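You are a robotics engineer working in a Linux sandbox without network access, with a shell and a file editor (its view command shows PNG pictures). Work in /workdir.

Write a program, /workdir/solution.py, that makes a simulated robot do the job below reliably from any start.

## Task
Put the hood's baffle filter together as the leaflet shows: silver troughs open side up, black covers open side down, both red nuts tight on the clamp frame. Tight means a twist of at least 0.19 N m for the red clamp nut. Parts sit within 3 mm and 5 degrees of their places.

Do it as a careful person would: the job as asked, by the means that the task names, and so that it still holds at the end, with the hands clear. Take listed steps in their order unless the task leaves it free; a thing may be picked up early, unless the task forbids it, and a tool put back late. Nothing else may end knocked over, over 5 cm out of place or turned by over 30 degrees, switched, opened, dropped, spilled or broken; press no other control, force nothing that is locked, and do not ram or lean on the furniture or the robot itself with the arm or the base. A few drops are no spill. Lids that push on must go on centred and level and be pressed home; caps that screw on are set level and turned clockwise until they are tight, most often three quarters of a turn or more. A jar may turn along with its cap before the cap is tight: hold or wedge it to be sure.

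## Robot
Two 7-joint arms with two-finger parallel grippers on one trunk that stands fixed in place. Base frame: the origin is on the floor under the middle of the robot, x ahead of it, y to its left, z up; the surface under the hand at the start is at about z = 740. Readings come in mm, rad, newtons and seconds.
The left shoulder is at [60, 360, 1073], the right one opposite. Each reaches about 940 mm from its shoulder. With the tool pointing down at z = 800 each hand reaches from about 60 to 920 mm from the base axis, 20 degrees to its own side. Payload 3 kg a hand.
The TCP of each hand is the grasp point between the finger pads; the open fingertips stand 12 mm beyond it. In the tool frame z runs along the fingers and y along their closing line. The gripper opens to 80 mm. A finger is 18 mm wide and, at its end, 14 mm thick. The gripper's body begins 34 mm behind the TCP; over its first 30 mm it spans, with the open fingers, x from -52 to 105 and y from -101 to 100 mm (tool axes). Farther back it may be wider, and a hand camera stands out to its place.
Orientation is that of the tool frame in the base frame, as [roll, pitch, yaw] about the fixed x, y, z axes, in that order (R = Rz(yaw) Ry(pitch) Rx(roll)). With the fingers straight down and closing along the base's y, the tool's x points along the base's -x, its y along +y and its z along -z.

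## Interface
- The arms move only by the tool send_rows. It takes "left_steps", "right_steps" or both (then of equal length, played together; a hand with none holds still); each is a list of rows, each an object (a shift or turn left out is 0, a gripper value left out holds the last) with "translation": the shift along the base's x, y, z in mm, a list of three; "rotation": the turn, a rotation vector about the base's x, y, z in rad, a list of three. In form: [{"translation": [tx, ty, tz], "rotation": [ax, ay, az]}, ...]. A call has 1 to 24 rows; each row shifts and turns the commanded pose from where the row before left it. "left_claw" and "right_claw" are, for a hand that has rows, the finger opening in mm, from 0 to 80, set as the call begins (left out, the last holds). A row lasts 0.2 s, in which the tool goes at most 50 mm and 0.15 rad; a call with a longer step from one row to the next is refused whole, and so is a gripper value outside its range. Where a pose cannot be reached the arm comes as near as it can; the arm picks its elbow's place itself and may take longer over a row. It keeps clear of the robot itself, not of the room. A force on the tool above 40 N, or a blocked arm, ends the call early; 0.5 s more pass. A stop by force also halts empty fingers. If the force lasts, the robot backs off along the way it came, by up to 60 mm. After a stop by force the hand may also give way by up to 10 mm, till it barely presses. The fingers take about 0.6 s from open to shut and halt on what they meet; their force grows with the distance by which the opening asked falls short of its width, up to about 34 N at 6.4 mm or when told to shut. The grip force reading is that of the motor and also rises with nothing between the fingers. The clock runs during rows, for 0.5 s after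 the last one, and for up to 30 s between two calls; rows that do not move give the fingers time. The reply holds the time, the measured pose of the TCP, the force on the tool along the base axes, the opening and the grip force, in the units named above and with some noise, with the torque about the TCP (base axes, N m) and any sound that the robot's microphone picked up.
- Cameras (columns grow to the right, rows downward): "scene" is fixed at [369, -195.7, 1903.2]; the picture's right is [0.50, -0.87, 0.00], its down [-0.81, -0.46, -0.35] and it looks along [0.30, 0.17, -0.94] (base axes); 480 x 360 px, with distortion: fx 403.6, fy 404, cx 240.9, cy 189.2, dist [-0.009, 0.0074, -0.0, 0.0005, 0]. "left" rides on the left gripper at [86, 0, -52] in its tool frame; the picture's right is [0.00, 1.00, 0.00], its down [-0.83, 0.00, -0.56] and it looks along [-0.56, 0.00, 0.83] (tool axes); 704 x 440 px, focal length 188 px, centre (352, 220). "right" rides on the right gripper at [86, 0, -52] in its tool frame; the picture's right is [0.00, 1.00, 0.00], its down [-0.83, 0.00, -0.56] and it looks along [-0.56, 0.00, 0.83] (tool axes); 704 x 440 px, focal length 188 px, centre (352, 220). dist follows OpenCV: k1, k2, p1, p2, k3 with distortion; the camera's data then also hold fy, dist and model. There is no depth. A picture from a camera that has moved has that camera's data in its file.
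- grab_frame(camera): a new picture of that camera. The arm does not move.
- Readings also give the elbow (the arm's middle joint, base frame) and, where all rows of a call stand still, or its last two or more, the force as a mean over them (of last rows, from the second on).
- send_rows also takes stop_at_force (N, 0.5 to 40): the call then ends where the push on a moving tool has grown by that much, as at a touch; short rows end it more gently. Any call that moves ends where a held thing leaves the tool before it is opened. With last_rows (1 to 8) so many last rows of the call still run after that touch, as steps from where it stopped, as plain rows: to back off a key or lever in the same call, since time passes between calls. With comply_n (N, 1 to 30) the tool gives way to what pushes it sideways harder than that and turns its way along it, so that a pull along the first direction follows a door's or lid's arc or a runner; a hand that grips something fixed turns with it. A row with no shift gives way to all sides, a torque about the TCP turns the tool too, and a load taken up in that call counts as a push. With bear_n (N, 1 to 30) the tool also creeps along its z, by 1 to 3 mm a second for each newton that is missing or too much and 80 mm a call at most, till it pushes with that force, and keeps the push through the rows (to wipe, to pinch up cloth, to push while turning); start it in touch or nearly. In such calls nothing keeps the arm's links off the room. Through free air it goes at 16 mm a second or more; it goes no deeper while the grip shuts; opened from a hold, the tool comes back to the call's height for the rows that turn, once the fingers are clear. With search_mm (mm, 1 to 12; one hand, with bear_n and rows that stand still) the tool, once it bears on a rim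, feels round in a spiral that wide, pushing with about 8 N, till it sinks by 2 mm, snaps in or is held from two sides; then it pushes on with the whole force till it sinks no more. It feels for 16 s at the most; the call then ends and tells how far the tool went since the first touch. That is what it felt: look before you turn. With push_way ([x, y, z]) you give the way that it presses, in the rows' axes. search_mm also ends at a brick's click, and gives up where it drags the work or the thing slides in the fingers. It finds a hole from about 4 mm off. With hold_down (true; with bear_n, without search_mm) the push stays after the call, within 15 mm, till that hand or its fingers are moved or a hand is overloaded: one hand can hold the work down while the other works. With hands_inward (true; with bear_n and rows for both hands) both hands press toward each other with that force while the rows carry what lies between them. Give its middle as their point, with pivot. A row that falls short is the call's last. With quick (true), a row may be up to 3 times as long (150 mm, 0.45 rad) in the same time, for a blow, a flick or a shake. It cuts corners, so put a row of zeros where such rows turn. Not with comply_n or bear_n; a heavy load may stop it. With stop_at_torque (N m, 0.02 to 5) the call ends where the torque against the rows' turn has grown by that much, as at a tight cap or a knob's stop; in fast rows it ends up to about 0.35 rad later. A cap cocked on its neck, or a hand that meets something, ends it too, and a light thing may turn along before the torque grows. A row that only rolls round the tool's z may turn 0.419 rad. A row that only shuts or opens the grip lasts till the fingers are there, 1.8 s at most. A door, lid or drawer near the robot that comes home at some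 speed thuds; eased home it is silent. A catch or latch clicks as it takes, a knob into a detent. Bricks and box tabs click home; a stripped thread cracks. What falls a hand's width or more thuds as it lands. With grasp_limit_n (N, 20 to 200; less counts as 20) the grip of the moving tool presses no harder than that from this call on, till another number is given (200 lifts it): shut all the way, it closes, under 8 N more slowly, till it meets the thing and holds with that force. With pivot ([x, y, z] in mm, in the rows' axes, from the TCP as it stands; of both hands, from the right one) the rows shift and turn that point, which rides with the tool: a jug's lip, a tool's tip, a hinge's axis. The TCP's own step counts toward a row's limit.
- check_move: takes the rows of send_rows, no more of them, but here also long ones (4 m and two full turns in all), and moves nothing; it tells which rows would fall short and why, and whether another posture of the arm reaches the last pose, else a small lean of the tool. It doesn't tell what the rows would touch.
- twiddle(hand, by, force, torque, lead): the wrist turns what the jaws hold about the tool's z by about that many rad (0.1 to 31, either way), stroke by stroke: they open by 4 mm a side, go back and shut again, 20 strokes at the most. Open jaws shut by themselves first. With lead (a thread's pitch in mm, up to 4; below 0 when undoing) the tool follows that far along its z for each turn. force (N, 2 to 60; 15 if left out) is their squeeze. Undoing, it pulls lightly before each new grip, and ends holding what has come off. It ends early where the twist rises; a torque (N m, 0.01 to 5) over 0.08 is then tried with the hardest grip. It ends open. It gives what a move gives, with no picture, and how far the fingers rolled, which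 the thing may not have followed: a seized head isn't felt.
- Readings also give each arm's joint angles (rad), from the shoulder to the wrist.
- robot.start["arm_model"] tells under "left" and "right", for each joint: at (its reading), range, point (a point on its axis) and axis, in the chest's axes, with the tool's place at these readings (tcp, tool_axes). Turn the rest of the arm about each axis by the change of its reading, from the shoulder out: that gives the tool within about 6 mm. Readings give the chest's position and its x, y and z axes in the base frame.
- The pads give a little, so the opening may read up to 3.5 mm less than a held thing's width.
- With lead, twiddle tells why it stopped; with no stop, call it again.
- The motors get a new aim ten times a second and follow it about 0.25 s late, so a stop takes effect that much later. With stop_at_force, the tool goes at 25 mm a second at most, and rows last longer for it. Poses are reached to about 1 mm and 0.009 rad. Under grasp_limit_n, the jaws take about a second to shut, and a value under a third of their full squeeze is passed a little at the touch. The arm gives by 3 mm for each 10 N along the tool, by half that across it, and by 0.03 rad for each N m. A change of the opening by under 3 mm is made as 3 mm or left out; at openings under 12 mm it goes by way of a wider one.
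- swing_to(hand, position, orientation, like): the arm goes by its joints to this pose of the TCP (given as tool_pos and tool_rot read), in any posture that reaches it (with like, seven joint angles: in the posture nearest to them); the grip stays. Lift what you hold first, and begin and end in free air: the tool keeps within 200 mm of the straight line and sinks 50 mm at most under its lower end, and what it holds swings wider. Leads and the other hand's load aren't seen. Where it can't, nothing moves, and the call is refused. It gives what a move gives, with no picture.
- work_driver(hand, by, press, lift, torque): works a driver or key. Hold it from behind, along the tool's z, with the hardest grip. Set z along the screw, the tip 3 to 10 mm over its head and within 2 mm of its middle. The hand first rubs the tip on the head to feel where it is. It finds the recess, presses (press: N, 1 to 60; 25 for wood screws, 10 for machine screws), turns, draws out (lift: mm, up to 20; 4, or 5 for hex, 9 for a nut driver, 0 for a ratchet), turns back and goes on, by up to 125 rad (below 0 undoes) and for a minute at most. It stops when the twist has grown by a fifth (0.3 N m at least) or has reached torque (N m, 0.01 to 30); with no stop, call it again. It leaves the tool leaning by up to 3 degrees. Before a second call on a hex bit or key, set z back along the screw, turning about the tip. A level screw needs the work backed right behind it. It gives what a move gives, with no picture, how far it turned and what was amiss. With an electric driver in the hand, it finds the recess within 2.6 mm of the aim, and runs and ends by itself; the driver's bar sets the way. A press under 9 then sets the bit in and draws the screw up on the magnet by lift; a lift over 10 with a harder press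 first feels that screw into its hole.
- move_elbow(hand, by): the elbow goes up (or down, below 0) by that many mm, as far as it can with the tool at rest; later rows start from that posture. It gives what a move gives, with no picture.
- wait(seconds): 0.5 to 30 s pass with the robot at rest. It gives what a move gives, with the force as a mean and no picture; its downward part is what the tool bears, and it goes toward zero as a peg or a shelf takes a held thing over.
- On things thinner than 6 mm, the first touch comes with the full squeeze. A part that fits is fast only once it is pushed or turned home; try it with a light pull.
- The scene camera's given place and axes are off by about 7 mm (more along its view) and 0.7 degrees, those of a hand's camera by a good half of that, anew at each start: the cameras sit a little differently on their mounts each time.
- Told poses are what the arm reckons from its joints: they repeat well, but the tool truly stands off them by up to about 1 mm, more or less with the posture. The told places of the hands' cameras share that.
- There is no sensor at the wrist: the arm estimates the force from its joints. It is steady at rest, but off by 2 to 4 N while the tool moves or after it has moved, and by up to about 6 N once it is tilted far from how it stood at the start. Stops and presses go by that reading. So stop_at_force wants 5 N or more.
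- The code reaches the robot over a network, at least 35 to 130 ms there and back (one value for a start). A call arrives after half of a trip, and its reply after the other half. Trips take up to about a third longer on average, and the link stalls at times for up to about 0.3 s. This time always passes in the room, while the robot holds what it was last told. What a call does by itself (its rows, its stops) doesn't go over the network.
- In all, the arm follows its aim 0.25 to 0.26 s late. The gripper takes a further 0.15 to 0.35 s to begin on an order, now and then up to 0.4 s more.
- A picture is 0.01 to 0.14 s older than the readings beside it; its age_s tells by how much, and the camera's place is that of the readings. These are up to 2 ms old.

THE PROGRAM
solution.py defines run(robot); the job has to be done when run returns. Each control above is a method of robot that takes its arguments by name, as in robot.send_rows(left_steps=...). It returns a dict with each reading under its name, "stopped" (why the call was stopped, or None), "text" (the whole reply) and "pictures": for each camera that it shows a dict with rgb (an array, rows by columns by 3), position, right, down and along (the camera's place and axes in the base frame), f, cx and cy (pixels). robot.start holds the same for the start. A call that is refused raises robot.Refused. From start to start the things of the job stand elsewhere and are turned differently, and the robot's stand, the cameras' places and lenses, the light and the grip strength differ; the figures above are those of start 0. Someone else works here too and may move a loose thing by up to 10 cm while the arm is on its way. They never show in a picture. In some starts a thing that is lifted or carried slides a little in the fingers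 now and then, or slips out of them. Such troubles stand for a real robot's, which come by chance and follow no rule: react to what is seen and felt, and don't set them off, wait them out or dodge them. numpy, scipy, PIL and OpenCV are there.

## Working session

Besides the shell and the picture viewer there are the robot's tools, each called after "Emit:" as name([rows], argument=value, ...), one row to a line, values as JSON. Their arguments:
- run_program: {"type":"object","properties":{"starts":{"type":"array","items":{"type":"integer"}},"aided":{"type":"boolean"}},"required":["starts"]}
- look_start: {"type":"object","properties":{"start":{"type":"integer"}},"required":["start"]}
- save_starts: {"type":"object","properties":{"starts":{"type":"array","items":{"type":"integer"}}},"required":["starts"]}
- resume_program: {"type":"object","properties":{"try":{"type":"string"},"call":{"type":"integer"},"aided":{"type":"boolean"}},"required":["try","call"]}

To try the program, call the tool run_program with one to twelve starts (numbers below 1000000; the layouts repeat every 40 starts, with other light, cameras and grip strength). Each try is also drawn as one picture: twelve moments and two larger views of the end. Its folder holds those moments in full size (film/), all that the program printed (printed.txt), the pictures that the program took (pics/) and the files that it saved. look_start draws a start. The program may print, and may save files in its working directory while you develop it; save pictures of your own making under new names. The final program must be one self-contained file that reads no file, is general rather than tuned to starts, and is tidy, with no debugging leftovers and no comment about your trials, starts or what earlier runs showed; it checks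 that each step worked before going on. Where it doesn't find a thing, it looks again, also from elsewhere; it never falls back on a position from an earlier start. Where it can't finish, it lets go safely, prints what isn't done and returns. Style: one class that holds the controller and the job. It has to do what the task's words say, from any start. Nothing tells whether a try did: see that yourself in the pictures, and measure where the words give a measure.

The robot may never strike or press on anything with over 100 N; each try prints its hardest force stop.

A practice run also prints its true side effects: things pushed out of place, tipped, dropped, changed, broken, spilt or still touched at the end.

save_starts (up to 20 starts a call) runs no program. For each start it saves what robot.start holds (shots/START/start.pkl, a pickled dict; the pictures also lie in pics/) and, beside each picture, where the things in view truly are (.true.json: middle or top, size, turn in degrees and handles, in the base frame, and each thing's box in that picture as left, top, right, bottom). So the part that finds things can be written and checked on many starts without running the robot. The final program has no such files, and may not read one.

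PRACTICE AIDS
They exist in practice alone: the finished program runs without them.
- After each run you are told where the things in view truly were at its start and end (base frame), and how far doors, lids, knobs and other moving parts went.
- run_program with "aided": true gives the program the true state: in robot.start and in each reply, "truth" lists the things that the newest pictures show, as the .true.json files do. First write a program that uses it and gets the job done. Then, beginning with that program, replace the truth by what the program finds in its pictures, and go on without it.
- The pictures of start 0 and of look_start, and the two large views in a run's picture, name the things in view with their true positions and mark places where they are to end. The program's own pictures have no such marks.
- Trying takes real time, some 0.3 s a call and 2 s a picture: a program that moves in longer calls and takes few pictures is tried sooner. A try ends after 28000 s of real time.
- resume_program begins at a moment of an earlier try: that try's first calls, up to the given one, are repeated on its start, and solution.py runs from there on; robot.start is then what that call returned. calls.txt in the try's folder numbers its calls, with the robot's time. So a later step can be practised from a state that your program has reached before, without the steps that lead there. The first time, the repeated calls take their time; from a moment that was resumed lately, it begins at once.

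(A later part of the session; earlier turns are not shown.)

Emit:
run_program(starts=[200,201,202,203,204,205,206,207,208,209,210,211])

```text
start 200: the program ran to its end; ended at 846 s after 602 calls; force stops 0; side effects: none; picture: runs/043_start200/film.png
truly, at the start (base frame, mm): filter frame middle [686.0, 39.0, 760.0], turned 84.0 degrees; silver trough middle [508.0, 270.0, 747.0], turned 36.0 degrees; silver trough middle [485.0, 56.0, 747.0], turned 36.0 degrees; silver trough middle [660.0, 271.0, 747.0], turned 22.0 degrees; silver trough middle [790.0, 276.0, 747.0], turned 1.0 degrees; black cover middle [753.0, 438.0, 747.0], turned -87.0 degrees; black cover middle [777.0, 518.0, 747.0], turned 78.0 degrees; black cover middle [438.0, -273.0, 747.0], turned 150.0 degrees; clamp frame middle [734.0, -244.0, 756.0], turned -90.0 degrees; red clamp nut middle [542.0, -271.0, 747.0], turned -146.0 degrees; red clamp nut middle [715.0, -474.0, 747.0], turned 133.0 degrees
truly, at the end (base frame, mm): filter frame middle [688.0, 40.0, 760.0], turned 81.0 degrees; silver trough middle [683.0, 14.0, 751.0], turned 82.0 degrees; silver trough middle [699.0, 121.0, 751.0], turned 82.0 degrees; silver trough middle [691.0, 68.0, 751.0], turned 82.0 degrees; silver trough middle [676.0, -39.0, 751.0], turned 81.0 degrees; black cover middle [695.0, 94.0, 758.0], turned -98.0 degrees; black cover middle [687.0, 41.0, 758.0], turned 81.0 degrees; black cover middle [679.0, -12.0, 758.0], turned -99.0 degrees; clamp frame middle [688.0, 40.0, 781.0], turned -99.0 degrees; red clamp nut middle [704.0, 150.0, 776.0], turned -167.0 degrees; red clamp nut middle [671.0, -69.0, 776.0], turned 111.0 degrees
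The filter is together and both nuts are tight.

start 201: the program ran to its end; ended at 897 s after 618 calls; force stops 0; side effects: none; picture: runs/043_start201/film.png
truly, at the start (base frame, mm): filter frame middle [528.0, 64.0, 760.0], turned 1.0 degrees; silver trough middle [399.0, 282.0, 747.0], turned 145.0 degrees; silver trough middle [596.0, 276.0, 747.0], turned 24.0 degrees; silver trough middle [713.0, 269.0, 747.0], turned -17.0 degrees; silver trough middle [799.0, 229.0, 747.0], turned -177.0 degrees; black cover middle [748.0, 428.0, 747.0], turned 76.0 degrees; black cover middle [724.0, 554.0, 747.0], turned 110.0 degrees; black cover middle [412.0, -409.0, 747.0], turned -65.0 degrees; clamp frame middle [733.0, -216.0, 756.0], turned -96.0 degrees; red clamp nut middle [513.0, -246.0, 747.0], turned -52.0 degrees; red clamp nut middle [710.0, -435.0, 747.0], turned 169.0 degrees
truly, at the end (base frame, mm): filter frame middle [527.0, 63.0, 760.0], turned -3.0 degrees; silver trough middle [554.0, 62.0, 751.0], turned -3.0 degrees; silver trough middle [608.0, 59.0, 751.0], turned -3.0 degrees; silver trough middle [500.0, 65.0, 751.0], turned 177.0 degrees; silver trough middle [446.0, 68.0, 751.0], turned 177.0 degrees; black cover middle [581.0, 61.0, 758.0], turned -3.0 degrees; black cover middle [527.0, 64.0, 758.0], turned -3.0 degrees; black cover middle [473.0, 66.0, 758.0], turned -3.0 degrees; clamp frame middle [528.0, 63.0, 781.0], turned 177.0 degrees; red clamp nut middle [638.0, 57.0, 776.0], turned -74.0 degrees; red clamp nut middle [416.0, 69.0, 776.0], turned 167.0 degrees
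The filter is together and both nuts are tight.

start 202: the program ran to its end; ended at 962 s after 703 calls; force stops 0; side effects: none; picture: runs/043_start202/film.png
truly, at the start (base frame, mm): filter frame middle [549.0, 78.0, 760.0], turned 6.0 degrees; silver trough middle [549.0, 368.0, 747.0], turned -153.0 degrees; silver trough middle [778.0, 350.0, 747.0], turned 19.0 degrees; silver trough middle [756.0, 98.0, 747.0], turned 5.0 degrees; silver trough middle [899.0, 345.0, 747.0], turned 0.0 degrees; black cover middle [717.0, 624.0, 747.0], turned 68.0 degrees; black cover middle [704.0, 497.0, 747.0], turned -93.0 degrees; black cover middle [500.0, -120.0, 747.0], turned -78.0 degrees; clamp frame middle [784.0, -194.0, 756.0], turned -90.0 degrees; red clamp nut middle [640.0, -446.0, 747.0], turned -84.0 degrees; red clamp nut middle [731.0, -410.0, 747.0], turned -66.0 degrees
truly, at the end (base frame, mm): filter frame middle [549.0, 78.0, 760.0], turned 2.0 degrees; silver trough middle [576.0, 79.0, 751.0], turned -178.0 degrees; silver trough middle [522.0, 77.0, 751.0], turned 2.0 degrees; silver trough middle [629.0, 81.0, 751.0], turned 2.0 degrees; silver trough middle [468.0, 76.0, 751.0], turned -178.0 degrees; black cover middle [549.0, 78.0, 758.0], turned 2.0 degrees; black cover middle [495.0, 77.0, 758.0], turned -178.0 degrees; black cover middle [602.0, 80.0, 758.0], turned -178.0 degrees; clamp frame middle [548.0, 77.0, 781.0], turned -178.0 degrees; red clamp nut middle [438.0, 75.0, 776.0], turned -78.0 degrees; red clamp nut middle [660.0, 81.0, 776.0], turned -90.0 degrees
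The filter is together and both nuts are tight.

start 203: the program ran to its end; ended at 934 s after 652 calls; force stops 0; side effects: none; picture: runs/043_start203/film.png
truly, at the start (base frame, mm): filter frame middle [753.0, 149.0, 760.0], turned -169.0 degrees; silver trough middle [488.0, 293.0, 747.0], turned -85.0 degrees; silver trough middle [498.0, 74.0, 747.0], turned 33.0 degrees; silver trough middle [741.0, 372.0, 747.0], turned -38.0 degrees; silver trough middle [935.0, 470.0, 747.0], turned -72.0 degrees; black cover middle [469.0, 491.0, 747.0], turned 85.0 degrees; black cover middle [686.0, 573.0, 747.0], turned -78.0 degrees; black cover middle [510.0, -204.0, 747.0], turned -84.0 degrees; clamp frame middle [768.0, -128.0, 756.0], turned -90.0 degrees; red clamp nut middle [497.0, -115.0, 747.0], turned 126.0 degrees; red clamp nut middle [608.0, -316.0, 747.0], turned -114.0 degrees
truly, at the end (base frame, mm): filter frame middle [691.0, 151.0, 760.0], turned -173.0 degrees; silver trough middle [718.0, 155.0, 751.0], turned -173.0 degrees; silver trough middle [771.0, 162.0, 751.0], turned 7.0 degrees; silver trough middle [664.0, 147.0, 751.0], turned -173.0 degrees; silver trough middle [610.0, 140.0, 751.0], turned -172.0 degrees; black cover middle [637.0, 144.0, 758.0], turned 7.0 degrees; black cover middle [745.0, 158.0, 758.0], turned -173.0 degrees; black cover middle [691.0, 151.0, 758.0], turned -173.0 degrees; clamp frame middle [691.0, 151.0, 781.0], turned 7.0 degrees; red clamp nut middle [801.0, 165.0, 776.0], turned 115.0 degrees; red clamp nut middle [581.0, 137.0, 776.0], turned -114.0 degrees
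The filter is together and both nuts are tight.

start 204: the program ran to its end; ended at 1174 s after 775 calls; force stops 0; side effects: none; picture: runs/043_start204/film.png
truly, at the start (base frame, mm): filter frame middle [721.0, 88.0, 760.0], turned 92.0 degrees; silver trough middle [597.0, 330.0, 747.0], turned -70.0 degrees; silver trough middle [749.0, 328.0, 747.0], turned 0.0 degrees; silver trough middle [824.0, 330.0, 747.0], turned 10.0 degrees; silver trough middle [915.0, 288.0, 747.0], turned -1.0 degrees; black cover middle [787.0, 473.0, 747.0], turned -107.0 degrees; black cover middle [803.0, 602.0, 747.0], turned -116.0 degrees; black cover middle [526.0, -117.0, 747.0], turned 114.0 degrees; clamp frame middle [818.0, -193.0, 756.0], turned -98.0 degrees; red clamp nut middle [652.0, -90.0, 747.0], turned 177.0 degrees; red clamp nut middle [858.0, -435.0, 747.0], turned 167.0 degrees
truly, at the end (base frame, mm): filter frame middle [649.0, -18.0, 760.0], turned 61.0 degrees; silver trough middle [611.0, -89.0, 751.0], turned -118.0 degrees; silver trough middle [637.0, -42.0, 751.0], turned -119.0 degrees; silver trough middle [663.0, 6.0, 751.0], turned -119.0 degrees; silver trough middle [689.0, 53.0, 751.0], turned 61.0 degrees; black cover middle [675.0, 30.0, 758.0], turned -119.0 degrees; black cover middle [650.0, -18.0, 758.0], turned -119.0 degrees; black cover middle [624.0, -65.0, 758.0], turned 61.0 degrees; clamp frame middle [649.0, -18.0, 781.0], turned -119.0 degrees; red clamp nut middle [595.0, -115.0, 776.0], turned 128.0 degrees; red clamp nut middle [702.0, 79.0, 776.0], turned 107.0 degrees
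The filter is together and both nuts are tight.

start 205: the program ran to its end; ended at 871 s after 601 calls; force stops 0; side effects: none; picture: runs/043_start205/film.png
truly, at the start (base frame, mm): filter frame middle [632.0, -70.0, 760.0], turned -12.0 degrees; silver trough middle [529.0, 136.0, 747.0], turned -89.0 degrees; silver trough middle [681.0, 157.0, 747.0], turned -12.0 degrees; silver trough middle [783.0, 181.0, 747.0], turned 4.0 degrees; silver trough middle [864.0, 107.0, 747.0], turned 14.0 degrees; black cover middle [646.0, 311.0, 747.0], turned -105.0 degrees; black cover middle [761.0, 445.0, 747.0], turned -92.0 degrees; black cover middle [648.0, -575.0, 747.0], turned -71.0 degrees; clamp frame middle [787.0, -366.0, 756.0], turned -83.0 degrees; red clamp nut middle [432.0, -154.0, 747.0], turned 49.0 degrees; red clamp nut middle [577.0, -319.0, 747.0], turned -106.0 degrees
truly, at the end (base frame, mm): filter frame middle [629.0, -74.0, 760.0], turned -16.0 degrees; silver trough middle [707.0, -95.0, 751.0], turned 165.0 degrees; silver trough middle [655.0, -81.0, 751.0], turned -15.0 degrees; silver trough middle [603.0, -67.0, 751.0], turned -15.0 degrees; silver trough middle [551.0, -52.0, 751.0], turned -15.0 degrees; black cover middle [681.0, -88.0, 758.0], turned 165.0 degrees; black cover middle [629.0, -74.0, 758.0], turned 165.0 degrees; black cover middle [577.0, -59.0, 758.0], turned -15.0 degrees; clamp frame middle [628.0, -74.0, 781.0], turned -15.0 degrees; red clamp nut middle [736.0, -104.0, 776.0], turned -14.0 degrees; red clamp nut middle [522.0, -45.0, 776.0], turned -125.0 degrees
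The filter is together and both nuts are tight.

start 206: the program ran to its end; ended at 889 s after 625 calls; force stops 0; side effects: none; picture: runs/043_start206/film.png
truly, at the start (base frame, mm): filter frame middle [659.0, -18.0, 760.0], turned -96.0 degrees; silver trough middle [434.0, 55.0, 747.0], turned -158.0 degrees; silver trough middle [648.0, 259.0, 747.0], turned -5.0 degrees; silver trough middle [737.0, 218.0, 747.0], turned 16.0 degrees; silver trough middle [824.0, 229.0, 747.0], turned 0.0 degrees; black cover middle [528.0, 359.0, 747.0], turned 34.0 degrees; black cover middle [888.0, 456.0, 747.0], turned -178.0 degrees; black cover middle [522.0, -266.0, 747.0], turned -123.0 degrees; clamp frame middle [739.0, -306.0, 756.0], turned -88.0 degrees; red clamp nut middle [534.0, -374.0, 747.0], turned 83.0 degrees; red clamp nut middle [630.0, -521.0, 747.0], turned 99.0 degrees; baffle filter leaflet middle [968.0, -14.0, 873.0], turned -90.0 degrees
truly, at the end (base frame, mm): filter frame middle [660.0, -20.0, 760.0], turned -100.0 degrees; silver trough middle [673.0, 60.0, 751.0], turned -99.0 degrees; silver trough middle [655.0, -46.0, 751.0], turned -99.0 degrees; silver trough middle [664.0, 7.0, 751.0], turned 81.0 degrees; silver trough middle [647.0, -100.0, 751.0], turned -99.0 degrees; black cover middle [668.0, 33.0, 758.0], turned 81.0 degrees; black cover middle [660.0, -20.0, 758.0], turned 81.0 degrees; black cover middle [651.0, -73.0, 758.0], turned -99.0 degrees; clamp frame middle [661.0, -20.0, 781.0], turned 80.0 degrees; red clamp nut middle [679.0, 89.0, 776.0], turned 72.0 degrees; red clamp nut middle [642.0, -129.0, 776.0], turned 71.0 degrees
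The filter is together and both nuts are tight.

start 207: the program ran to its end; ended at 808 s after 566 calls; force stops 0; side effects: none; picture: runs/043_start207/film.png
truly, at the start (base frame, mm): filter frame middle [698.0, -14.0, 760.0], turned 102.0 degrees; silver trough middle [473.0, 236.0, 747.0], turned 159.0 degrees; silver trough middle [590.0, 237.0, 747.0], turned 169.0 degrees; silver trough middle [688.0, 235.0, 747.0], turned 5.0 degrees; silver trough middle [908.0, 304.0, 747.0], turned 145.0 degrees; black cover middle [684.0, 356.0, 747.0], turned -89.0 degrees; black cover middle [537.0, 450.0, 747.0], turned -98.0 degrees; black cover middle [445.0, -403.0, 747.0], turned 127.0 degrees; clamp frame middle [734.0, -294.0, 756.0], turned -90.0 degrees; red clamp nut middle [665.0, -462.0, 747.0], turned 78.0 degrees; red clamp nut middle [462.0, -218.0, 747.0], turned 76.0 degrees; baffle filter leaflet middle [955.0, -44.0, 873.0], turned -89.0 degrees
truly, at the end (base frame, mm): filter frame middle [701.0, -16.0, 760.0], turned 99.0 degrees; silver trough middle [714.0, -96.0, 751.0], turned 99.0 degrees; silver trough middle [706.0, -43.0, 751.0], turned 99.0 degrees; silver trough middle [697.0, 11.0, 751.0], turned 99.0 degrees; silver trough middle [688.0, 64.0, 751.0], turned 99.0 degrees; black cover middle [710.0, -69.0, 758.0], turned -81.0 degrees; black cover middle [693.0, 37.0, 758.0], turned -81.0 degrees; black cover middle [701.0, -16.0, 758.0], turned 99.0 degrees; clamp frame middle [702.0, -17.0, 781.0], turned -81.0 degrees; red clamp nut middle [684.0, 94.0, 776.0], turned 65.0 degrees; red clamp nut middle [718.0, -126.0, 776.0], turned 5.0 degrees
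The filter is together and both nuts are tight.

start 208: the program ran to its end; ended at 1015 s after 720 calls; force stops 0; side effects: none; picture: runs/043_start208/film.png
truly, at the start (base frame, mm): filter frame middle [702.0, 93.0, 760.0], turned -180.0 degrees; silver trough middle [619.0, 339.0, 747.0], turned -21.0 degrees; silver trough middle [442.0, 363.0, 747.0], turned 147.0 degrees; silver trough middle [717.0, 326.0, 747.0], turned -4.0 degrees; silver trough middle [799.0, 339.0, 747.0], turned -8.0 degrees; black cover middle [664.0, 491.0, 747.0], turned -84.0 degrees; black cover middle [704.0, 575.0, 747.0], turned 80.0 degrees; black cover middle [442.0, -12.0, 747.0], turned -156.0 degrees; clamp frame middle [734.0, -194.0, 756.0], turned -90.0 degrees; red clamp nut middle [479.0, -323.0, 747.0], turned 38.0 degrees; red clamp nut middle [529.0, -338.0, 747.0], turned -80.0 degrees
truly, at the end (base frame, mm): filter frame middle [639.0, 89.0, 760.0], turned 174.0 degrees; silver trough middle [720.0, 82.0, 751.0], turned 175.0 degrees; silver trough middle [666.0, 87.0, 751.0], turned -5.0 degrees; silver trough middle [612.0, 92.0, 751.0], turned 175.0 degrees; silver trough middle [558.0, 97.0, 751.0], turned 175.0 degrees; black cover middle [585.0, 95.0, 758.0], turned 175.0 degrees; black cover middle [639.0, 89.0, 758.0], turned -5.0 degrees; black cover middle [692.0, 84.0, 758.0], turned 175.0 degrees; clamp frame middle [639.0, 89.0, 781.0], turned 174.0 degrees; red clamp nut middle [529.0, 100.0, 776.0], turned 37.0 degrees; red clamp nut middle [750.0, 78.0, 776.0], turned -99.0 degrees
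The filter is together and both nuts are tight.

start 209: the program ran to its end; ended at 946 s after 633 calls; force stops 0; side effects: none; picture: runs/043_start209/film.png
truly, at the start (base frame, mm): filter frame middle [707.0, -21.0, 760.0], turned -88.0 degrees; silver trough middle [497.0, 166.0, 747.0], turned 31.0 degrees; silver trough middle [614.0, 227.0, 747.0], turned 5.0 degrees; silver trough middle [693.0, 231.0, 747.0], turned -8.0 degrees; silver trough middle [820.0, 207.0, 747.0], turned -2.0 degrees; black cover middle [795.0, 371.0, 747.0], turned -94.0 degrees; black cover middle [495.0, 457.0, 747.0], turned 70.0 degrees; black cover middle [516.0, -263.0, 747.0], turned -163.0 degrees; clamp frame middle [734.0, -294.0, 756.0], turned -90.0 degrees; red clamp nut middle [677.0, -530.0, 747.0], turned -157.0 degrees; red clamp nut middle [726.0, -499.0, 747.0], turned 161.0 degrees
truly, at the end (base frame, mm): filter frame middle [709.0, -22.0, 760.0], turned -89.0 degrees; silver trough middle [711.0, -103.0, 751.0], turned -89.0 degrees; silver trough middle [709.0, -49.0, 751.0], turned 91.0 degrees; silver trough middle [709.0, 5.0, 751.0], turned 91.0 degrees; silver trough middle [708.0, 59.0, 751.0], turned 91.0 degrees; black cover middle [709.0, 32.0, 758.0], turned -89.0 degrees; black cover middle [709.0, -22.0, 758.0], turned 91.0 degrees; black cover middle [710.0, -76.0, 758.0], turned -89.0 degrees; clamp frame middle [710.0, -23.0, 781.0], turned -89.0 degrees; red clamp nut middle [707.0, 89.0, 776.0], turned -166.0 degrees; red clamp nut middle [711.0, -133.0, 776.0], turned 168.0 degrees
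The filter is together and both nuts are tight.

start 210: the program ran to its end; ended at 777 s after 538 calls; force stops 0; side effects: none; picture: runs/043_start210/film.png
truly, at the start (base frame, mm): filter frame middle [630.0, 25.0, 760.0], turned 0.0 degrees; silver trough middle [469.0, 263.0, 747.0], turned 103.0 degrees; silver trough middle [608.0, 232.0, 747.0], turned 2.0 degrees; silver trough middle [714.0, 225.0, 747.0], turned -2.0 degrees; silver trough middle [782.0, 310.0, 747.0], turned 178.0 degrees; black cover middle [620.0, 362.0, 747.0], turned -98.0 degrees; black cover middle [718.0, 463.0, 747.0], turned 105.0 degrees; black cover middle [541.0, -410.0, 747.0], turned 4.0 degrees; clamp frame middle [790.0, -406.0, 756.0], turned -97.0 degrees; red clamp nut middle [636.0, -205.0, 747.0], turned 132.0 degrees; red clamp nut middle [734.0, -223.0, 747.0], turned 137.0 degrees; baffle filter leaflet middle [968.0, -14.0, 873.0], turned -90.0 degrees
truly, at the end (base frame, mm): filter frame middle [627.0, 23.0, 760.0], turned -3.0 degrees; silver trough middle [708.0, 19.0, 751.0], turned -3.0 degrees; silver trough middle [655.0, 22.0, 751.0], turned -3.0 degrees; silver trough middle [600.0, 25.0, 751.0], turned -3.0 degrees; silver trough middle [547.0, 28.0, 751.0], turned -3.0 degrees; black cover middle [681.0, 21.0, 758.0], turned 177.0 degrees; black cover middle [574.0, 27.0, 758.0], turned -3.0 degrees; black cover middle [628.0, 24.0, 758.0], turned 177.0 degrees; clamp frame middle [627.0, 23.0, 781.0], turned -3.0 degrees; red clamp nut middle [738.0, 17.0, 776.0], turned 84.0 degrees; red clamp nut middle [517.0, 30.0, 776.0], turned 111.0 degrees
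The filter is together and both nuts are tight.

start 211: the program ran to its end; ended at 909 s after 647 calls; force stops 0; side effects: none; picture: runs/043_start211/film.png
truly, at the start (base frame, mm): filter frame middle [601.0, -22.0, 760.0], turned 160.0 degrees; silver trough middle [506.0, 255.0, 747.0], turned -87.0 degrees; silver trough middle [638.0, 219.0, 747.0], turned -5.0 degrees; silver trough middle [725.0, 227.0, 747.0], turned -6.0 degrees; silver trough middle [798.0, 204.0, 747.0], turned -2.0 degrees; black cover middle [568.0, 366.0, 747.0], turned -76.0 degrees; black cover middle [701.0, 478.0, 747.0], turned -96.0 degrees; black cover middle [576.0, -289.0, 747.0], turned -178.0 degrees; clamp frame middle [767.0, -330.0, 756.0], turned -105.0 degrees; red clamp nut middle [446.0, -266.0, 747.0], turned 85.0 degrees; red clamp nut middle [511.0, -458.0, 747.0], turned -16.0 degrees
truly, at the end (base frame, mm): filter frame middle [601.0, -21.0, 760.0], turned 153.0 degrees; silver trough middle [674.0, -57.0, 751.0], turned 153.0 degrees; silver trough middle [626.0, -32.0, 751.0], turned -27.0 degrees; silver trough middle [577.0, -8.0, 751.0], turned -27.0 degrees; silver trough middle [529.0, 16.0, 751.0], turned -27.0 degrees; black cover middle [650.0, -45.0, 758.0], turned 153.0 degrees; black cover middle [601.0, -20.0, 758.0], turned 153.0 degrees; black cover middle [553.0, 4.0, 758.0], turned -27.0 degrees; clamp frame middle [601.0, -21.0, 781.0], turned 153.0 degrees; red clamp nut middle [700.0, -71.0, 776.0], turned 31.0 degrees; red clamp nut middle [502.0, 29.0, 776.0], turned 1.0 degrees
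The filter is together and both nuts are tight.
```

```bash
cd /workdir; ls runs/043_start204 runs/043_start204/film; tail -40 runs/043_start204/calls.txt | cut -c1-220; cat nl.py | head -50
```

```text
runs/043_start204:
calls.txt
film
film.png
pics
printed.txt
solution.py

runs/043_start204/film:
00_0s.png
01_45s.png
02_91s.png
03_149s.png
04_209s.png
05_289s.png
06_401s.png
07_552s.png
08_719s.png
09_885s.png
10_1032s.png
11_1174s.png
736 1124.3 s send_rows
737 1125.1 s send_rows
738 1126.0 s send_rows
739 1126.7 s send_rows
740 1128.3 s send_rows
741 1128.4 s grab_frame
742 1131.9 s send_rows
743 1133.0 s send_rows
744 1134.2 s send_rows
745 1135.6 s send_rows
746 1138.4 s send_rows
747 1139.2 s send_rows
748 1139.9 s send_rows
749 1140.7 s send_rows
750 1141.5 s send_rows
751 1142.3 s send_rows
752 1143.0 s send_rows
753 1144.2 s send_rows
754 1144.3 s grab_frame
755 1147.5 s send_rows
756 1148.9 s send_rows
757 1151.7 s send_rows
758 1152.5 s send_rows
759 1153.2 s send_rows
760 1154.0 s send_rows
761 1154.8 s send_rows
762 1155.6 s send_rows
763 1156.4 s send_rows
764 1157.2 s send_rows
765 1158.0 s send_rows
766 1158.8 s send_rows
767 1159.5 s send_rows
768 1160.3 s send_rows
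769 1161.7 s send_rows
770 1161.7 s grab_frame
771 1162.8 s send_rows
772 1164.7 s send_rows
773 1166.7 s swing_to
774 1172.1 s send_rows
775 1173.9 s send_rows
import pickle,sys,glob,re,numpy as np
for d in sorted(glob.glob('runs/'+sys.argv[1])):
    M={m['n']:m for m in pickle.load(open(d+'/meta.pkl','rb'))}; out=[]; L=open(d+'/log.txt').read().split('\n'); want=False
    for l in L:
        if '> drive' in l: out.append('\n  drive'); want=True
        m=re.search(r'STROKE (\S+) (N\S+) tw (\S+)',l)
        if m: out.append('%s:%s'%(m.group(1),m.group(3))); N=m.group(2); want=True
        m=re.search(r'fit p(\d+) nut',l)
        if m and want and M[int(m.group(1))]['truth']:
            want=False; m=M[int(m.group(1))]; T=m['truth']; f=[t for t in T if t['name']=='filter frame'][0]
            n=min((t for t in T if 'nut' in t['name']),key=lambda t:np.linalg.norm(m['tool'][:2,3]-t['centre'][:2]))
            out.append('[%d,%d|%d|%d]'%(*n['centre'][:2],n['centre'][2]-776,(n['yaw']-f['yaw'])%360))
    print(d,N if out else '',*out)
```

View /workdir/runs/043_start204/film.png

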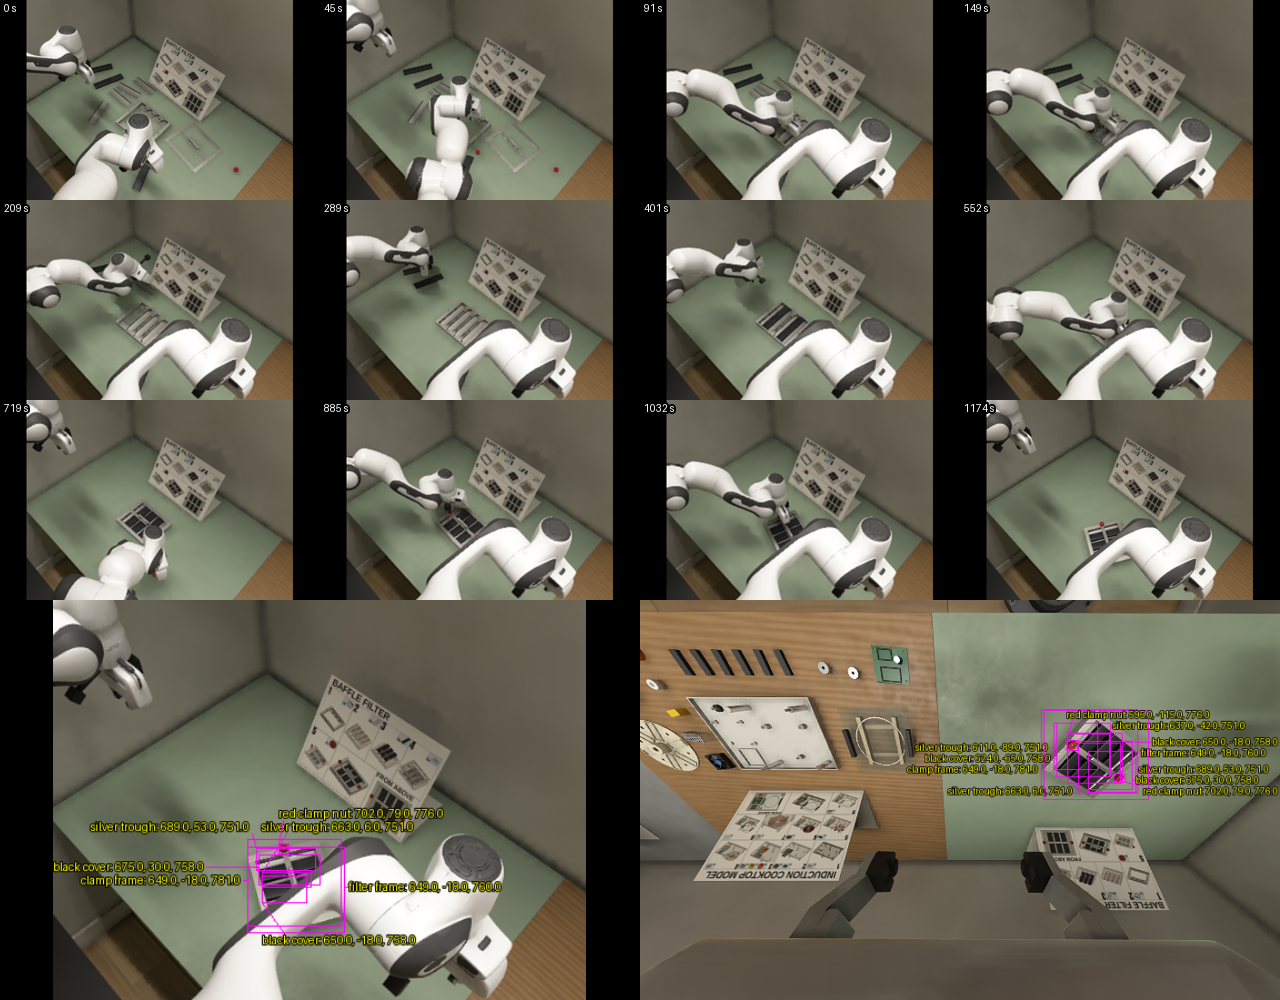

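```bash
cd /workdir; sed -n 900,1290p core.py
```

```text
        def jams(shift):
            room = [self.clearance(carry(pose(*share * shift), points), first) for share in (0, 0.3, 0.7)]
            return min(room) < room[0] - 1

        in_frame = not self.on_mat(first) and points[:, 2].min() < TABLE + 22 and self.hulls_apart(first, first.T) < 0
        lengths = (12, 25, 40) if in_frame else (45, 70, 100, 130, 160)
        ways = heading(self.frame.T) * in_frame + np.arange(16) * np.pi / 8
        shifts = [length * np.array([np.cos(way), np.sin(way)]) for length, way in product(lengths, ways)]
        if in_frame:
            shifts.sort(key=jams)
        options = [(part, self.presses(part)) for part in parts]
        for margin, (part, presses), shift in product((8, 0, -99), options, shifts):
            goal = pose(*shift) @ part.T
            fit = next((press for press in presses if self.can_go(press[0], goal @ press[1])), None)
            if (fit and all(self.lies_well(part, pose(*share * shift) @ part.T, margin) for share in (1, 0.7, 0.4))
                    and self.would_do(part, pose(*0.7 * shift) @ part.T, lambda: any(self.picks([part])))):
                hand, grip = fit
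                key = self.next_seat(), hand, grip.tobytes()
                return SimpleNamespace(hand=hand, part=part, grip=grip, shift=shift, key=key)
        raise RuntimeError('cannot get at the next ' + first.kind)

    def frame_plan(self, seat):
        """A grip on a rail and a short way for the frame that brings the open seats within reach, or None.

        While loose parts are in the way, this waits for as long as the next seat can be filled as it is.
        """
        frame, seats = self.frame, range(seat, len(SEATS))
        if all(self.seat_hands(later, frame.T) for later in seats):
            return None
        urgent = not self.seat_hands(seat, frame.T)
        plans = list(self.picks([frame], tilts=(0,)))
        shifts = sorted(product(range(-150, 31, 15), range(-135, 136, 15)), key=norm)
        for needed, margin in [(seats, 12)] + [([seat], 12), ([seat], 3), ([seat], -99)] * urgent:
            for x, y in shifts:
                goal = pose(x, y) @ frame.T
                plan = next((plan for plan in plans if self.can_go(plan.hand, goal @ plan.grip)), None)
                if (plan and all(self.seat_hands(later, goal, 8) for later in needed[::-1])
                        and all(self.lies_well(frame, T, margin) for T in (goal, pose(x / 2, y / 2) @ frame.T))):
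                    plan.goal = goal
                    return plan
        if urgent:
            raise RuntimeError('cannot bring the frame within reach')
        return None

    @staticmethod
    def nearer_hand(T):
        return 'left' if T[1, 3] > 0 else 'right'

    @staticmethod
    def over(hand, T, height, turn=0.0):
        """The pose of the hand pointing down over a place, turned by so much from straight out."""
        x, y = T[:2, 3] - SHOULDER[hand][:2]
        return pose(*T[:2, 3], height, np.arctan2(y, x) + turn) @ DOWN

    def vantage(self, hand, T, turn):
        """A pose from which the hand looks down at a place, as near to it as the hand can turn freely."""
        way = np.array([560, 60 * SIDE[hand]]) - T[:2, 3]
        for share in np.linspace(0, 1, 26):
            near = pose(*share * way) @ T
            poses = (self.over(hand, near, LOOK_HEIGHT, angle) for angle in np.linspace(-1.5, 1.5, 5))
            if all(self.can_go(hand, turned, 10) for turned in poses):
                break
        return self.over(hand, near, LOOK_HEIGHT, turn)

    # ------------------------------------------------------------------ moving

    def call(self, control, **arguments):
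        """Uses a control of the robot. Returns why it was stopped, or None."""
        reply = getattr(self.robot, control)(**arguments)
        self.state.update(reply)
        return reply['stopped']

    def tool(self, hand):
        return pose(*self.state[hand + '_tool_pos'], *self.state[hand + '_tool_rot'][::-1])

    def opening(self, hand):
        return self.state[hand + '_opening']

    def holding(self):
        hold = HOLDS[self.held.part.kind]
        return self.opening(self.held.hand) > 0.5 * hold.width

    def track_held(self):
        """After a move: notes where the held part is now, or where it was lost."""
        slipped = 'left the tool' in self.state['text']
        if slipped:
            self.call('wait', seconds=1)
        if slipped or self.holding():
            self.held.part.T = self.tool(self.held.hand) @ self.held.T
        self.held.lost = not self.holding()

    def follow(self, paths, claw=None, **options):
        """Sends the hands through lists of poses, a row each. Returns why they were stopped, or None."""
        for first in range(0, max(map(len, paths.values())), 24):
            arguments = dict(options)
            for hand, path in paths.items():
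                arguments[hand + '_steps'] = rows = []
                for T in path[first:first + 24]:
                    turn = Rotation.from_matrix(T[:3, :3] @ self.aim[hand][:3, :3].T).as_rotvec()
                    rows.append({'translation': (T - self.aim[hand])[:3, 3].tolist(), 'rotation': turn.tolist()})
                    self.aim[hand] = T
                if claw is not None:
                    arguments[hand + '_claw'] = claw
            stopped = self.call('send_rows', **arguments)
            if 'out of reach' in self.state['text']:
                stopped = stopped or 'out of reach'
            if self.held and not self.held.lost:
                self.track_held()
            if stopped or 'bear_n' in options:
                self.aim.update({hand: self.tool(hand) for hand in paths})
            if stopped:
                return stopped
        return None

    def course(self, hand, start, goal):
        """Start and change of the six numbers of a move, the wrist turning the way that it has room for."""
        a, b = unpack(start @ DOWN), unpack(goal @ DOWN)
        change = b - a
        swing = np.diff([np.arctan2(p[1] - SHOULDER[hand][1], p[0] - SHOULDER[hand][0]) for p in (a, b)])[0]
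        change[3] = wrap(change[3])
        roll = self.wrist_roll(hand, start)
        if start is self.aim[hand]:
            roll += 2 * np.pi * np.round((self.state[hand + '_joint angles'][6] - roll) / (2 * np.pi))
        if abs(change[3]) > 0.3:
            change[3] = swing + SIDE[hand] * (self.wrist_roll(hand, goal) - roll)
        return a, change

    def glide(self, goals, step=45, claw=None, **options):
        """Moves the hands straight to their goals, easing into them."""
        courses = {hand: self.course(hand, self.aim[hand], goal) for hand, goal in goals.items()}
        rows = max(max(norm(d[:3]) / step, abs(d[3:]).sum() / min(0.14, step / 250)) for _, d in courses.values())
        ease = max(0.0, 1 - 0.12 / max(rows, 1e-6))
        shares = [*np.linspace(0, ease, int(rows) + 2)[1:], 1, 1]
        paths = {hand: [pose(*(a + share * d)) @ DOWN for share in shares] for hand, (a, d) in courses.items()}
        return self.follow(paths, claw, **options)

    def travel(self, hand, goal, claw=None):
        """Goes to the goal over the parts, turning where the hand and its load keep clear of walls and leaflet."""
        if not self.held:
            self.rise(hand)
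            self.unwind(hand)
        points = GRIPPER
        if self.held:
            points = np.vstack([points, carry(self.held.T, wire(SHAPES[self.held.part.kind].hull, 25))])
        start, routes = self.aim[hand], []
        for share, inward in product((0.5, 0, 1), (0, 50, 100, 160, 240)):
            via = start[:3, 3] * (1 - share) + goal[:3, 3] * share
            way = np.array([560, 60 * SIDE[hand], via[2]]) - via
            via = via + way * min(1, inward / (norm(way) + 1))
            routes.append([pose(*via - T[:3, 3]) @ T for T in (start, goal)] + [goal])

        def room(T):
            return min(self.room(carry(T, points)), STRETCHED + 4 - norm(self.wrist(hand, T)))

        def tightest(route):
            legs = [self.course(hand, A, B) for A, B in zip([start, *route], route)]
            elbow = [self.mat.left - 200 - max(a[1], a[1] + d[1]) for a, d in legs if abs(d[3]) > 0.6]
            poses = [pose(*(a + share * d)) @ DOWN for (a, d), share in product(legs, np.linspace(0, 1, 13))]
            return min(elbow + [room(T) for T in poses])

        enough = min(12, room(start), room(goal)) - 2
        for T in max([[goal], *routes], key=lambda route: min(tightest(route), enough)):
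            if self.glide({hand: T}, step=25 if self.held else 45, claw=claw):
                return
            if T is not goal:
                self.unwind(hand)

    def rise(self, hand):
        """Lifts the empty hand straight up to where it clears all parts."""
        if self.aim[hand][2, 3] < LOOK_HEIGHT - 25:
            self.glide({hand: raised(self.aim[hand], LOOK_HEIGHT - self.aim[hand][2, 3])}, step=15)

    def unwind(self, hand):
        """Brings the elbow back over the line from shoulder to hand, where it keeps off the wall."""
        joints, T = self.state[hand + '_joint angles'], self.tool(hand)
        if abs(joints[2]) > 0.25 and T[2, 2] < -0.99 and not self.held:
            x, y, z = self.wrist(hand, T)
            stretch = min(norm([x, y, z]), 715)
            shoulder = np.arctan2(np.hypot(x, y), z) - np.arccos((stretch ** 2 - 47620) / (653.2 * stretch)) - 0.255
            elbow = np.arccos((stretch ** 2 - 260960) / 256580) + 0.467
            swing = -SIDE[hand] * np.arctan2(y, x)
            like = [swing, shoulder, 0, elbow, 0, np.pi - shoulder - elbow, self.wrist_roll(hand, T)]
            try:
                self.call('swing_to', hand=hand, position=self.state[hand + '_tool_pos'],
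                          orientation=self.state[hand + '_tool_rot'], like=[float(angle) for angle in like])
            except self.robot.Refused:
                return
            self.aim[hand] = self.tool(hand)

    def use(self, hand):
        """Makes this the working hand, or none, with the other one parked high."""
        if self.active not in (None, hand):
            self.travel(self.active, PARK[self.active])
        self.active = hand

    def settle(self, hand, goal, tolerance):
        """Corrects the pose by the readings. False if it stays far off or bears on something.

        The arm ignores tiny steps, so each correction goes up and back.
        """
        marks = np.array([[90.0, 0, 10], [-90.0, 0, 10]])
        for attempt in range(7):
            error = carry(goal, marks) - carry(self.tool(hand), marks)
            if abs(error[:, :2]).max() < tolerance and abs(error[:, 2]).max() < tolerance + 0.6:
                break
            if self.state[hand + '_contact_force'][2] > 12:
                return False
            change = unpack(inv(self.tool(hand)) @ goal)
            far = abs(error).max() > 3
            T = self.aim[hand] @ pose(*change * (1 if far else 0.8 if attempt == 0 else 0.5))
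            if far:
                self.glide({hand: T}, step=15)
            else:
                self.follow({hand: [raised(T, 6) @ pose(yaw=-0.04), T, T]})
        return abs(carry(goal, marks) - carry(self.tool(hand), marks)).max() < 2.5

    def lower(self, hand, goal, step=5):
        """Goes down gently to the goal's height. False if it is stopped short of it."""
        drop = goal[2, 3] - self.tool(hand)[2, 3]
        n = int(abs(drop) / step) + 1
        path = [raised(self.aim[hand], drop * min(k + 1, n) / n) for k in range(n + 1)]
        return not self.follow({hand: path}, stop_at_force=7) or self.tool(hand)[2, 3] < goal[2, 3] + 1.5

    def bear(self, hand, force, rows=1, shift=(0, 0), **options):
        """Presses down with this force while the hand shifts by so much a row."""
        path = [pose(*np.multiply(shift, k + 1)) @ self.aim[hand] for k in range(rows)]
        return self.follow({hand: path}, bear_n=force, push_way=[0, 0, -1], **options)

    def grip(self, hand, opening, **options):
        self.follow({hand: [self.aim[hand]]}, claw=opening, **options)

    def roll_room(self, hand, way):
        """How far the hand can still turn clockwise (way 1) or back (way -1), with its sign."""
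        joint = self.state[hand + '_joint angles'][6]
        return way * 1.13 * max(0.0, 1.65 - joint if way * SIDE[hand] < 0 else joint + 2.9)

    def roll(self, hand, angle, **options):
        """Turns the hand clockwise about its own axis."""
        n = int(abs(angle) / 0.41) + 1
        return self.follow({hand: [self.aim[hand] @ pose(yaw=angle * (k + 1) / n) for k in range(n)]}, **options)

    # ------------------------------------------------------------------ seeing

    def look(self, hand):
        self.call('grab_frame', camera=hand)
        return self.make_view(hand, self.state['pictures'][hand], self.tool(hand), self.opening(hand))

    def make_view(self, hand, picture, tool, opening):
        """A picture made ready for measuring, with the hand's own fingers masked out."""
        told, axes = pose(*picture['position']), np.array([picture[axis] for axis in ('right', 'down', 'along')])
        told[:3, :3] = Rotation.from_matrix(axes.T).as_matrix()
        rgb = picture['rgb'].astype(np.float32)
        log = np.log(cv2.GaussianBlur(rgb, (0, 0), 0.8) + 8)
        root = cv2.GaussianBlur(np.sqrt(rgb / 255), (0, 0), 0.6)
        grey = root.mean(2, keepdims=True)
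        centre = np.array([picture['cx'], picture['cy']])
        view = SimpleNamespace(hand=hand, told=told, tool=tool, f=picture['f'], centre=centre,
                               tone=grey + 2.5 * cv2.GaussianBlur(root - grey, (0, 0), 0.7), light=log.mean(2),
                               green=log[..., 1] - (log[..., 0] + log[..., 2]) / 2, red=log[..., 0] - log[..., 1],
                               glow=rgb[..., 0] - rgb[..., 1])
        own = np.zeros(rgb.shape[:2], np.uint8)
        for box in [*finger_boxes(opening), PALM]:
            pixels = self.project(view, carry(tool, corners(box)))[0]
            cv2.fillConvexPoly(own, cv2.convexHull(pixels.round().astype(np.int32)), 1)
        margin = (61, 29) if (self.mount[hand] == np.eye(4)).all() else (7, 7)
        view.clear = 1 - cv2.dilate(own, np.ones(margin, np.uint8))
        view.gaps = self.edge_gaps(view.tone, view.clear > 0)
        return view

    def camera(self, view):
        return view.told @ self.mount[view.hand]

    def project(self, view, points, camera=None):
        """Pixels and depths of points."""
        camera = self.camera(view) if camera is None else camera
        local = (points - camera[:3, 3]) @ camera[:3, :3]
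        depth = np.maximum(local[..., 2], 1e-3)
        return np.clip(local[..., :2] / depth[..., None] * view.f + view.centre, -9999, 9999), depth

    @staticmethod
    def read(image, pixels, how=cv2.INTER_LINEAR):
        """The image at the pixels (a 2-D array of them), and zero outside it."""
        return cv2.remap(image, pixels.astype(np.float32), None, how)

    def top_map(self, views):
        """The table from above: where it is not bare green mat, where it is red, and how light it is."""
        X, Y = np.meshgrid(MAP_X, MAP_Y, indexing='ij')
        grid = np.dstack([X, Y, np.full(X.shape, TABLE + 8)])
        middle = (abs(X - 620) < 280) & (abs(Y) < 430)
        total, sums = np.zeros(X.shape), np.zeros((3,) + X.shape)
        for view in views:
            pixels = self.project(view, grid)[0]
            ray = grid - self.camera(view)[:3, 3]
            far = norm(ray, axis=2)
            seen = (self.read(view.clear, pixels, cv2.INTER_NEAREST) > 0) & (-ray[..., 2] > 0.35 * far)
            green, light = self.read(view.green, pixels), self.read(view.light, pixels)
            bare = self.mat_green.setdefault(view.hand, np.percentile(green[seen & middle], 60))
            weight = seen * (ray[..., 2] / far) ** 4 * (300 / far) ** 2
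            total += weight
            sums += weight * np.array([np.clip((bare - green - 0.025) / 0.05, 0, 1),
                                       np.clip(self.read(view.red, pixels) / 0.3 - 0.7, 0, 1),
                                       light - np.median(light[seen & middle])])
        taken, red, light = (sums / (total + 1e-9)).astype(np.float32)
        return SimpleNamespace(seen=total > 0, taken=taken, red=red, light=light)

    @staticmethod
    def footprint(points, origin, size):
        """The cells under sets of corners, in a map of that size whose first cell lies at origin."""
        mask = np.zeros(size, np.uint8)
        for box in points:
            cells = (box[:, :2] - origin) / CELL
            cv2.fillConvexPoly(mask, cv2.convexHull((cells[:, ::-1] * 16).round().astype(np.int32)), 1, shift=4)
        return mask

    def cells(self, T, half_x, half_y):
        """The map's cells in a rectangle about T."""
        points = carry(T, corners(np.array([[-half_x, -half_y, 0], [half_x, half_y, 0]])))
        return self.footprint([points], MAP_ORIGIN, (len(MAP_X), len(MAP_Y))) > 0

    def spot(self, image, allowed, boxes, yaws):
        """Score and pose at which the outline of the boxes (sets of corners) stands out best in the map."""
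        half = int(norm(boxes[..., :2], axis=-1).max() / CELL) + 8
        best = (-1.0, None)
        for yaw in yaws:
            inner = self.footprint(carry(pose(yaw=yaw), boxes), -half * CELL, (2 * half + 1,) * 2)
            away = cv2.distanceTransform(1 - inner, cv2.DIST_L2, 3) * CELL
            outer = (away > 4) & (away < 17)
            score = cv2.filter2D(image, -1, (inner / inner.sum() - outer / outer.sum()).astype(np.float32)) * allowed
            i, j = np.unravel_index(score.argmax(), score.shape)
            if score[i, j] > best[0]:
                best = (score[i, j], pose(MAP_X[i], MAP_Y[j], TABLE, yaw))
        return best

    def read_map(self, top):
        """Notes the mat's borders, the leaflet, the frame and the loose parts.

        A part thought to lie askew somewhere is forgotten if the mat holds all that are left of its kind.
        """
        def solid(boxes, T=np.eye(4)):
            return np.array([carry(T, corners(box)) for box in boxes])

        bare = cv2.morphologyEx(np.uint8((top.taken < 0.3) & top.seen), cv2.MORPH_OPEN, np.ones((5, 5)))
        patches = cv2.connectedComponents(bare)[1]
        mat = patches == np.bincount(patches[patches > 0]).argmax()
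        right, left = MAP_Y[mat.sum(0) * CELL > 150][[0, -1]]
        near, back = MAP_X[mat.sum(1) * CELL > 150][[0, -1]]
        self.mat = SimpleNamespace(left=left, right=right, near=near, back=back)
        free = np.outer((MAP_X > near + 6) & (MAP_X < back - 6), (MAP_Y > right + 6) & (MAP_Y < left - 6))
        sheet = solid(mirrored((-96, 96, -210, 210, 0, 1)))
        self.leaflet = self.spot(top.taken * free, free, sheet, np.radians(np.arange(-15, 16)))[1]
        free &= ~self.cells(self.leaflet @ pose(100), 200, 218)
        half_turn = np.radians(np.arange(0, 180, 3))
        fallen = [part for part in self.parts if part.seat is None and not self.on_mat(part)]
        self.parts = [part for part in self.parts if part.seat is not None]
        covered = [self.cells(part.T, *SHAPES[part.kind].size[:2] + 5) for part in fallen]
        inside = [solid(SHAPES[part.kind].boxes, inv(self.frame.T) @ part.T) for part in self.parts]

        def note(kind, T):
            self.parts.append(SimpleNamespace(kind=kind, T=T, seat=None))

        def wanted(kind):
            return sum(kind == seat[0] for seat in SEATS) - sum(kind == part.kind for part in self.parts)

        if wanted('clamp'):
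            beside = free & ~np.any([self.cells(self.frame.T, 120, 100), *covered], axis=0) if inside else free
            score, T = self.spot(top.taken * beside, beside, solid(SHAPES['clamp'].boxes), half_turn)
            if score > 0.5:
                note('clamp', T)
                free &= ~self.cells(T, 124, 104)
        yaws = heading(self.frame.T) + np.radians(np.arange(-60, 61, 3)) if inside else half_turn + np.pi / 2
        score, T = self.spot(top.taken * free, free, np.vstack([solid(SHAPES['frame'].boxes), *inside]), yaws)
        if score < 0.3:
            raise RuntimeError('cannot find the frame')
        self.frame = self.frame or SimpleNamespace(kind='frame', T=T, seat=None)
        if self.gap('frame', T, self.frame.T, flat=True) > 7:
            self.move_frame(T)
        free &= ~np.any([self.cells(T, 126, 106), *covered], axis=0)
        # A nut that lies high shows on the map well beside its place.
        red = top.red * ~np.any([self.cells(nut.T, 40, 40) for nut in self.parts + fallen if nut.kind == 'nut'], axis=0)
        while wanted('nut'):
            score, T = self.spot(red * free, free, solid(SHAPES['nut'].boxes), [0])
            if score < 0.25:
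                break
            note('nut', T)
            free &= ~self.cells(T, 22, 22)
        for _ in range(wanted('trough') + wanted('cover')):
            score, T = self.spot(top.taken * free, free, solid(mirrored((-86, 86, -20, 20, 0, 1))), half_turn)
            if score < 0.5:
                break
            length = 220 * (top.taken * free)[self.cells(T, 110, 14)].mean()
            dark = -0.4 - np.median(top.light[self.cells(T, 70, 14)])
```

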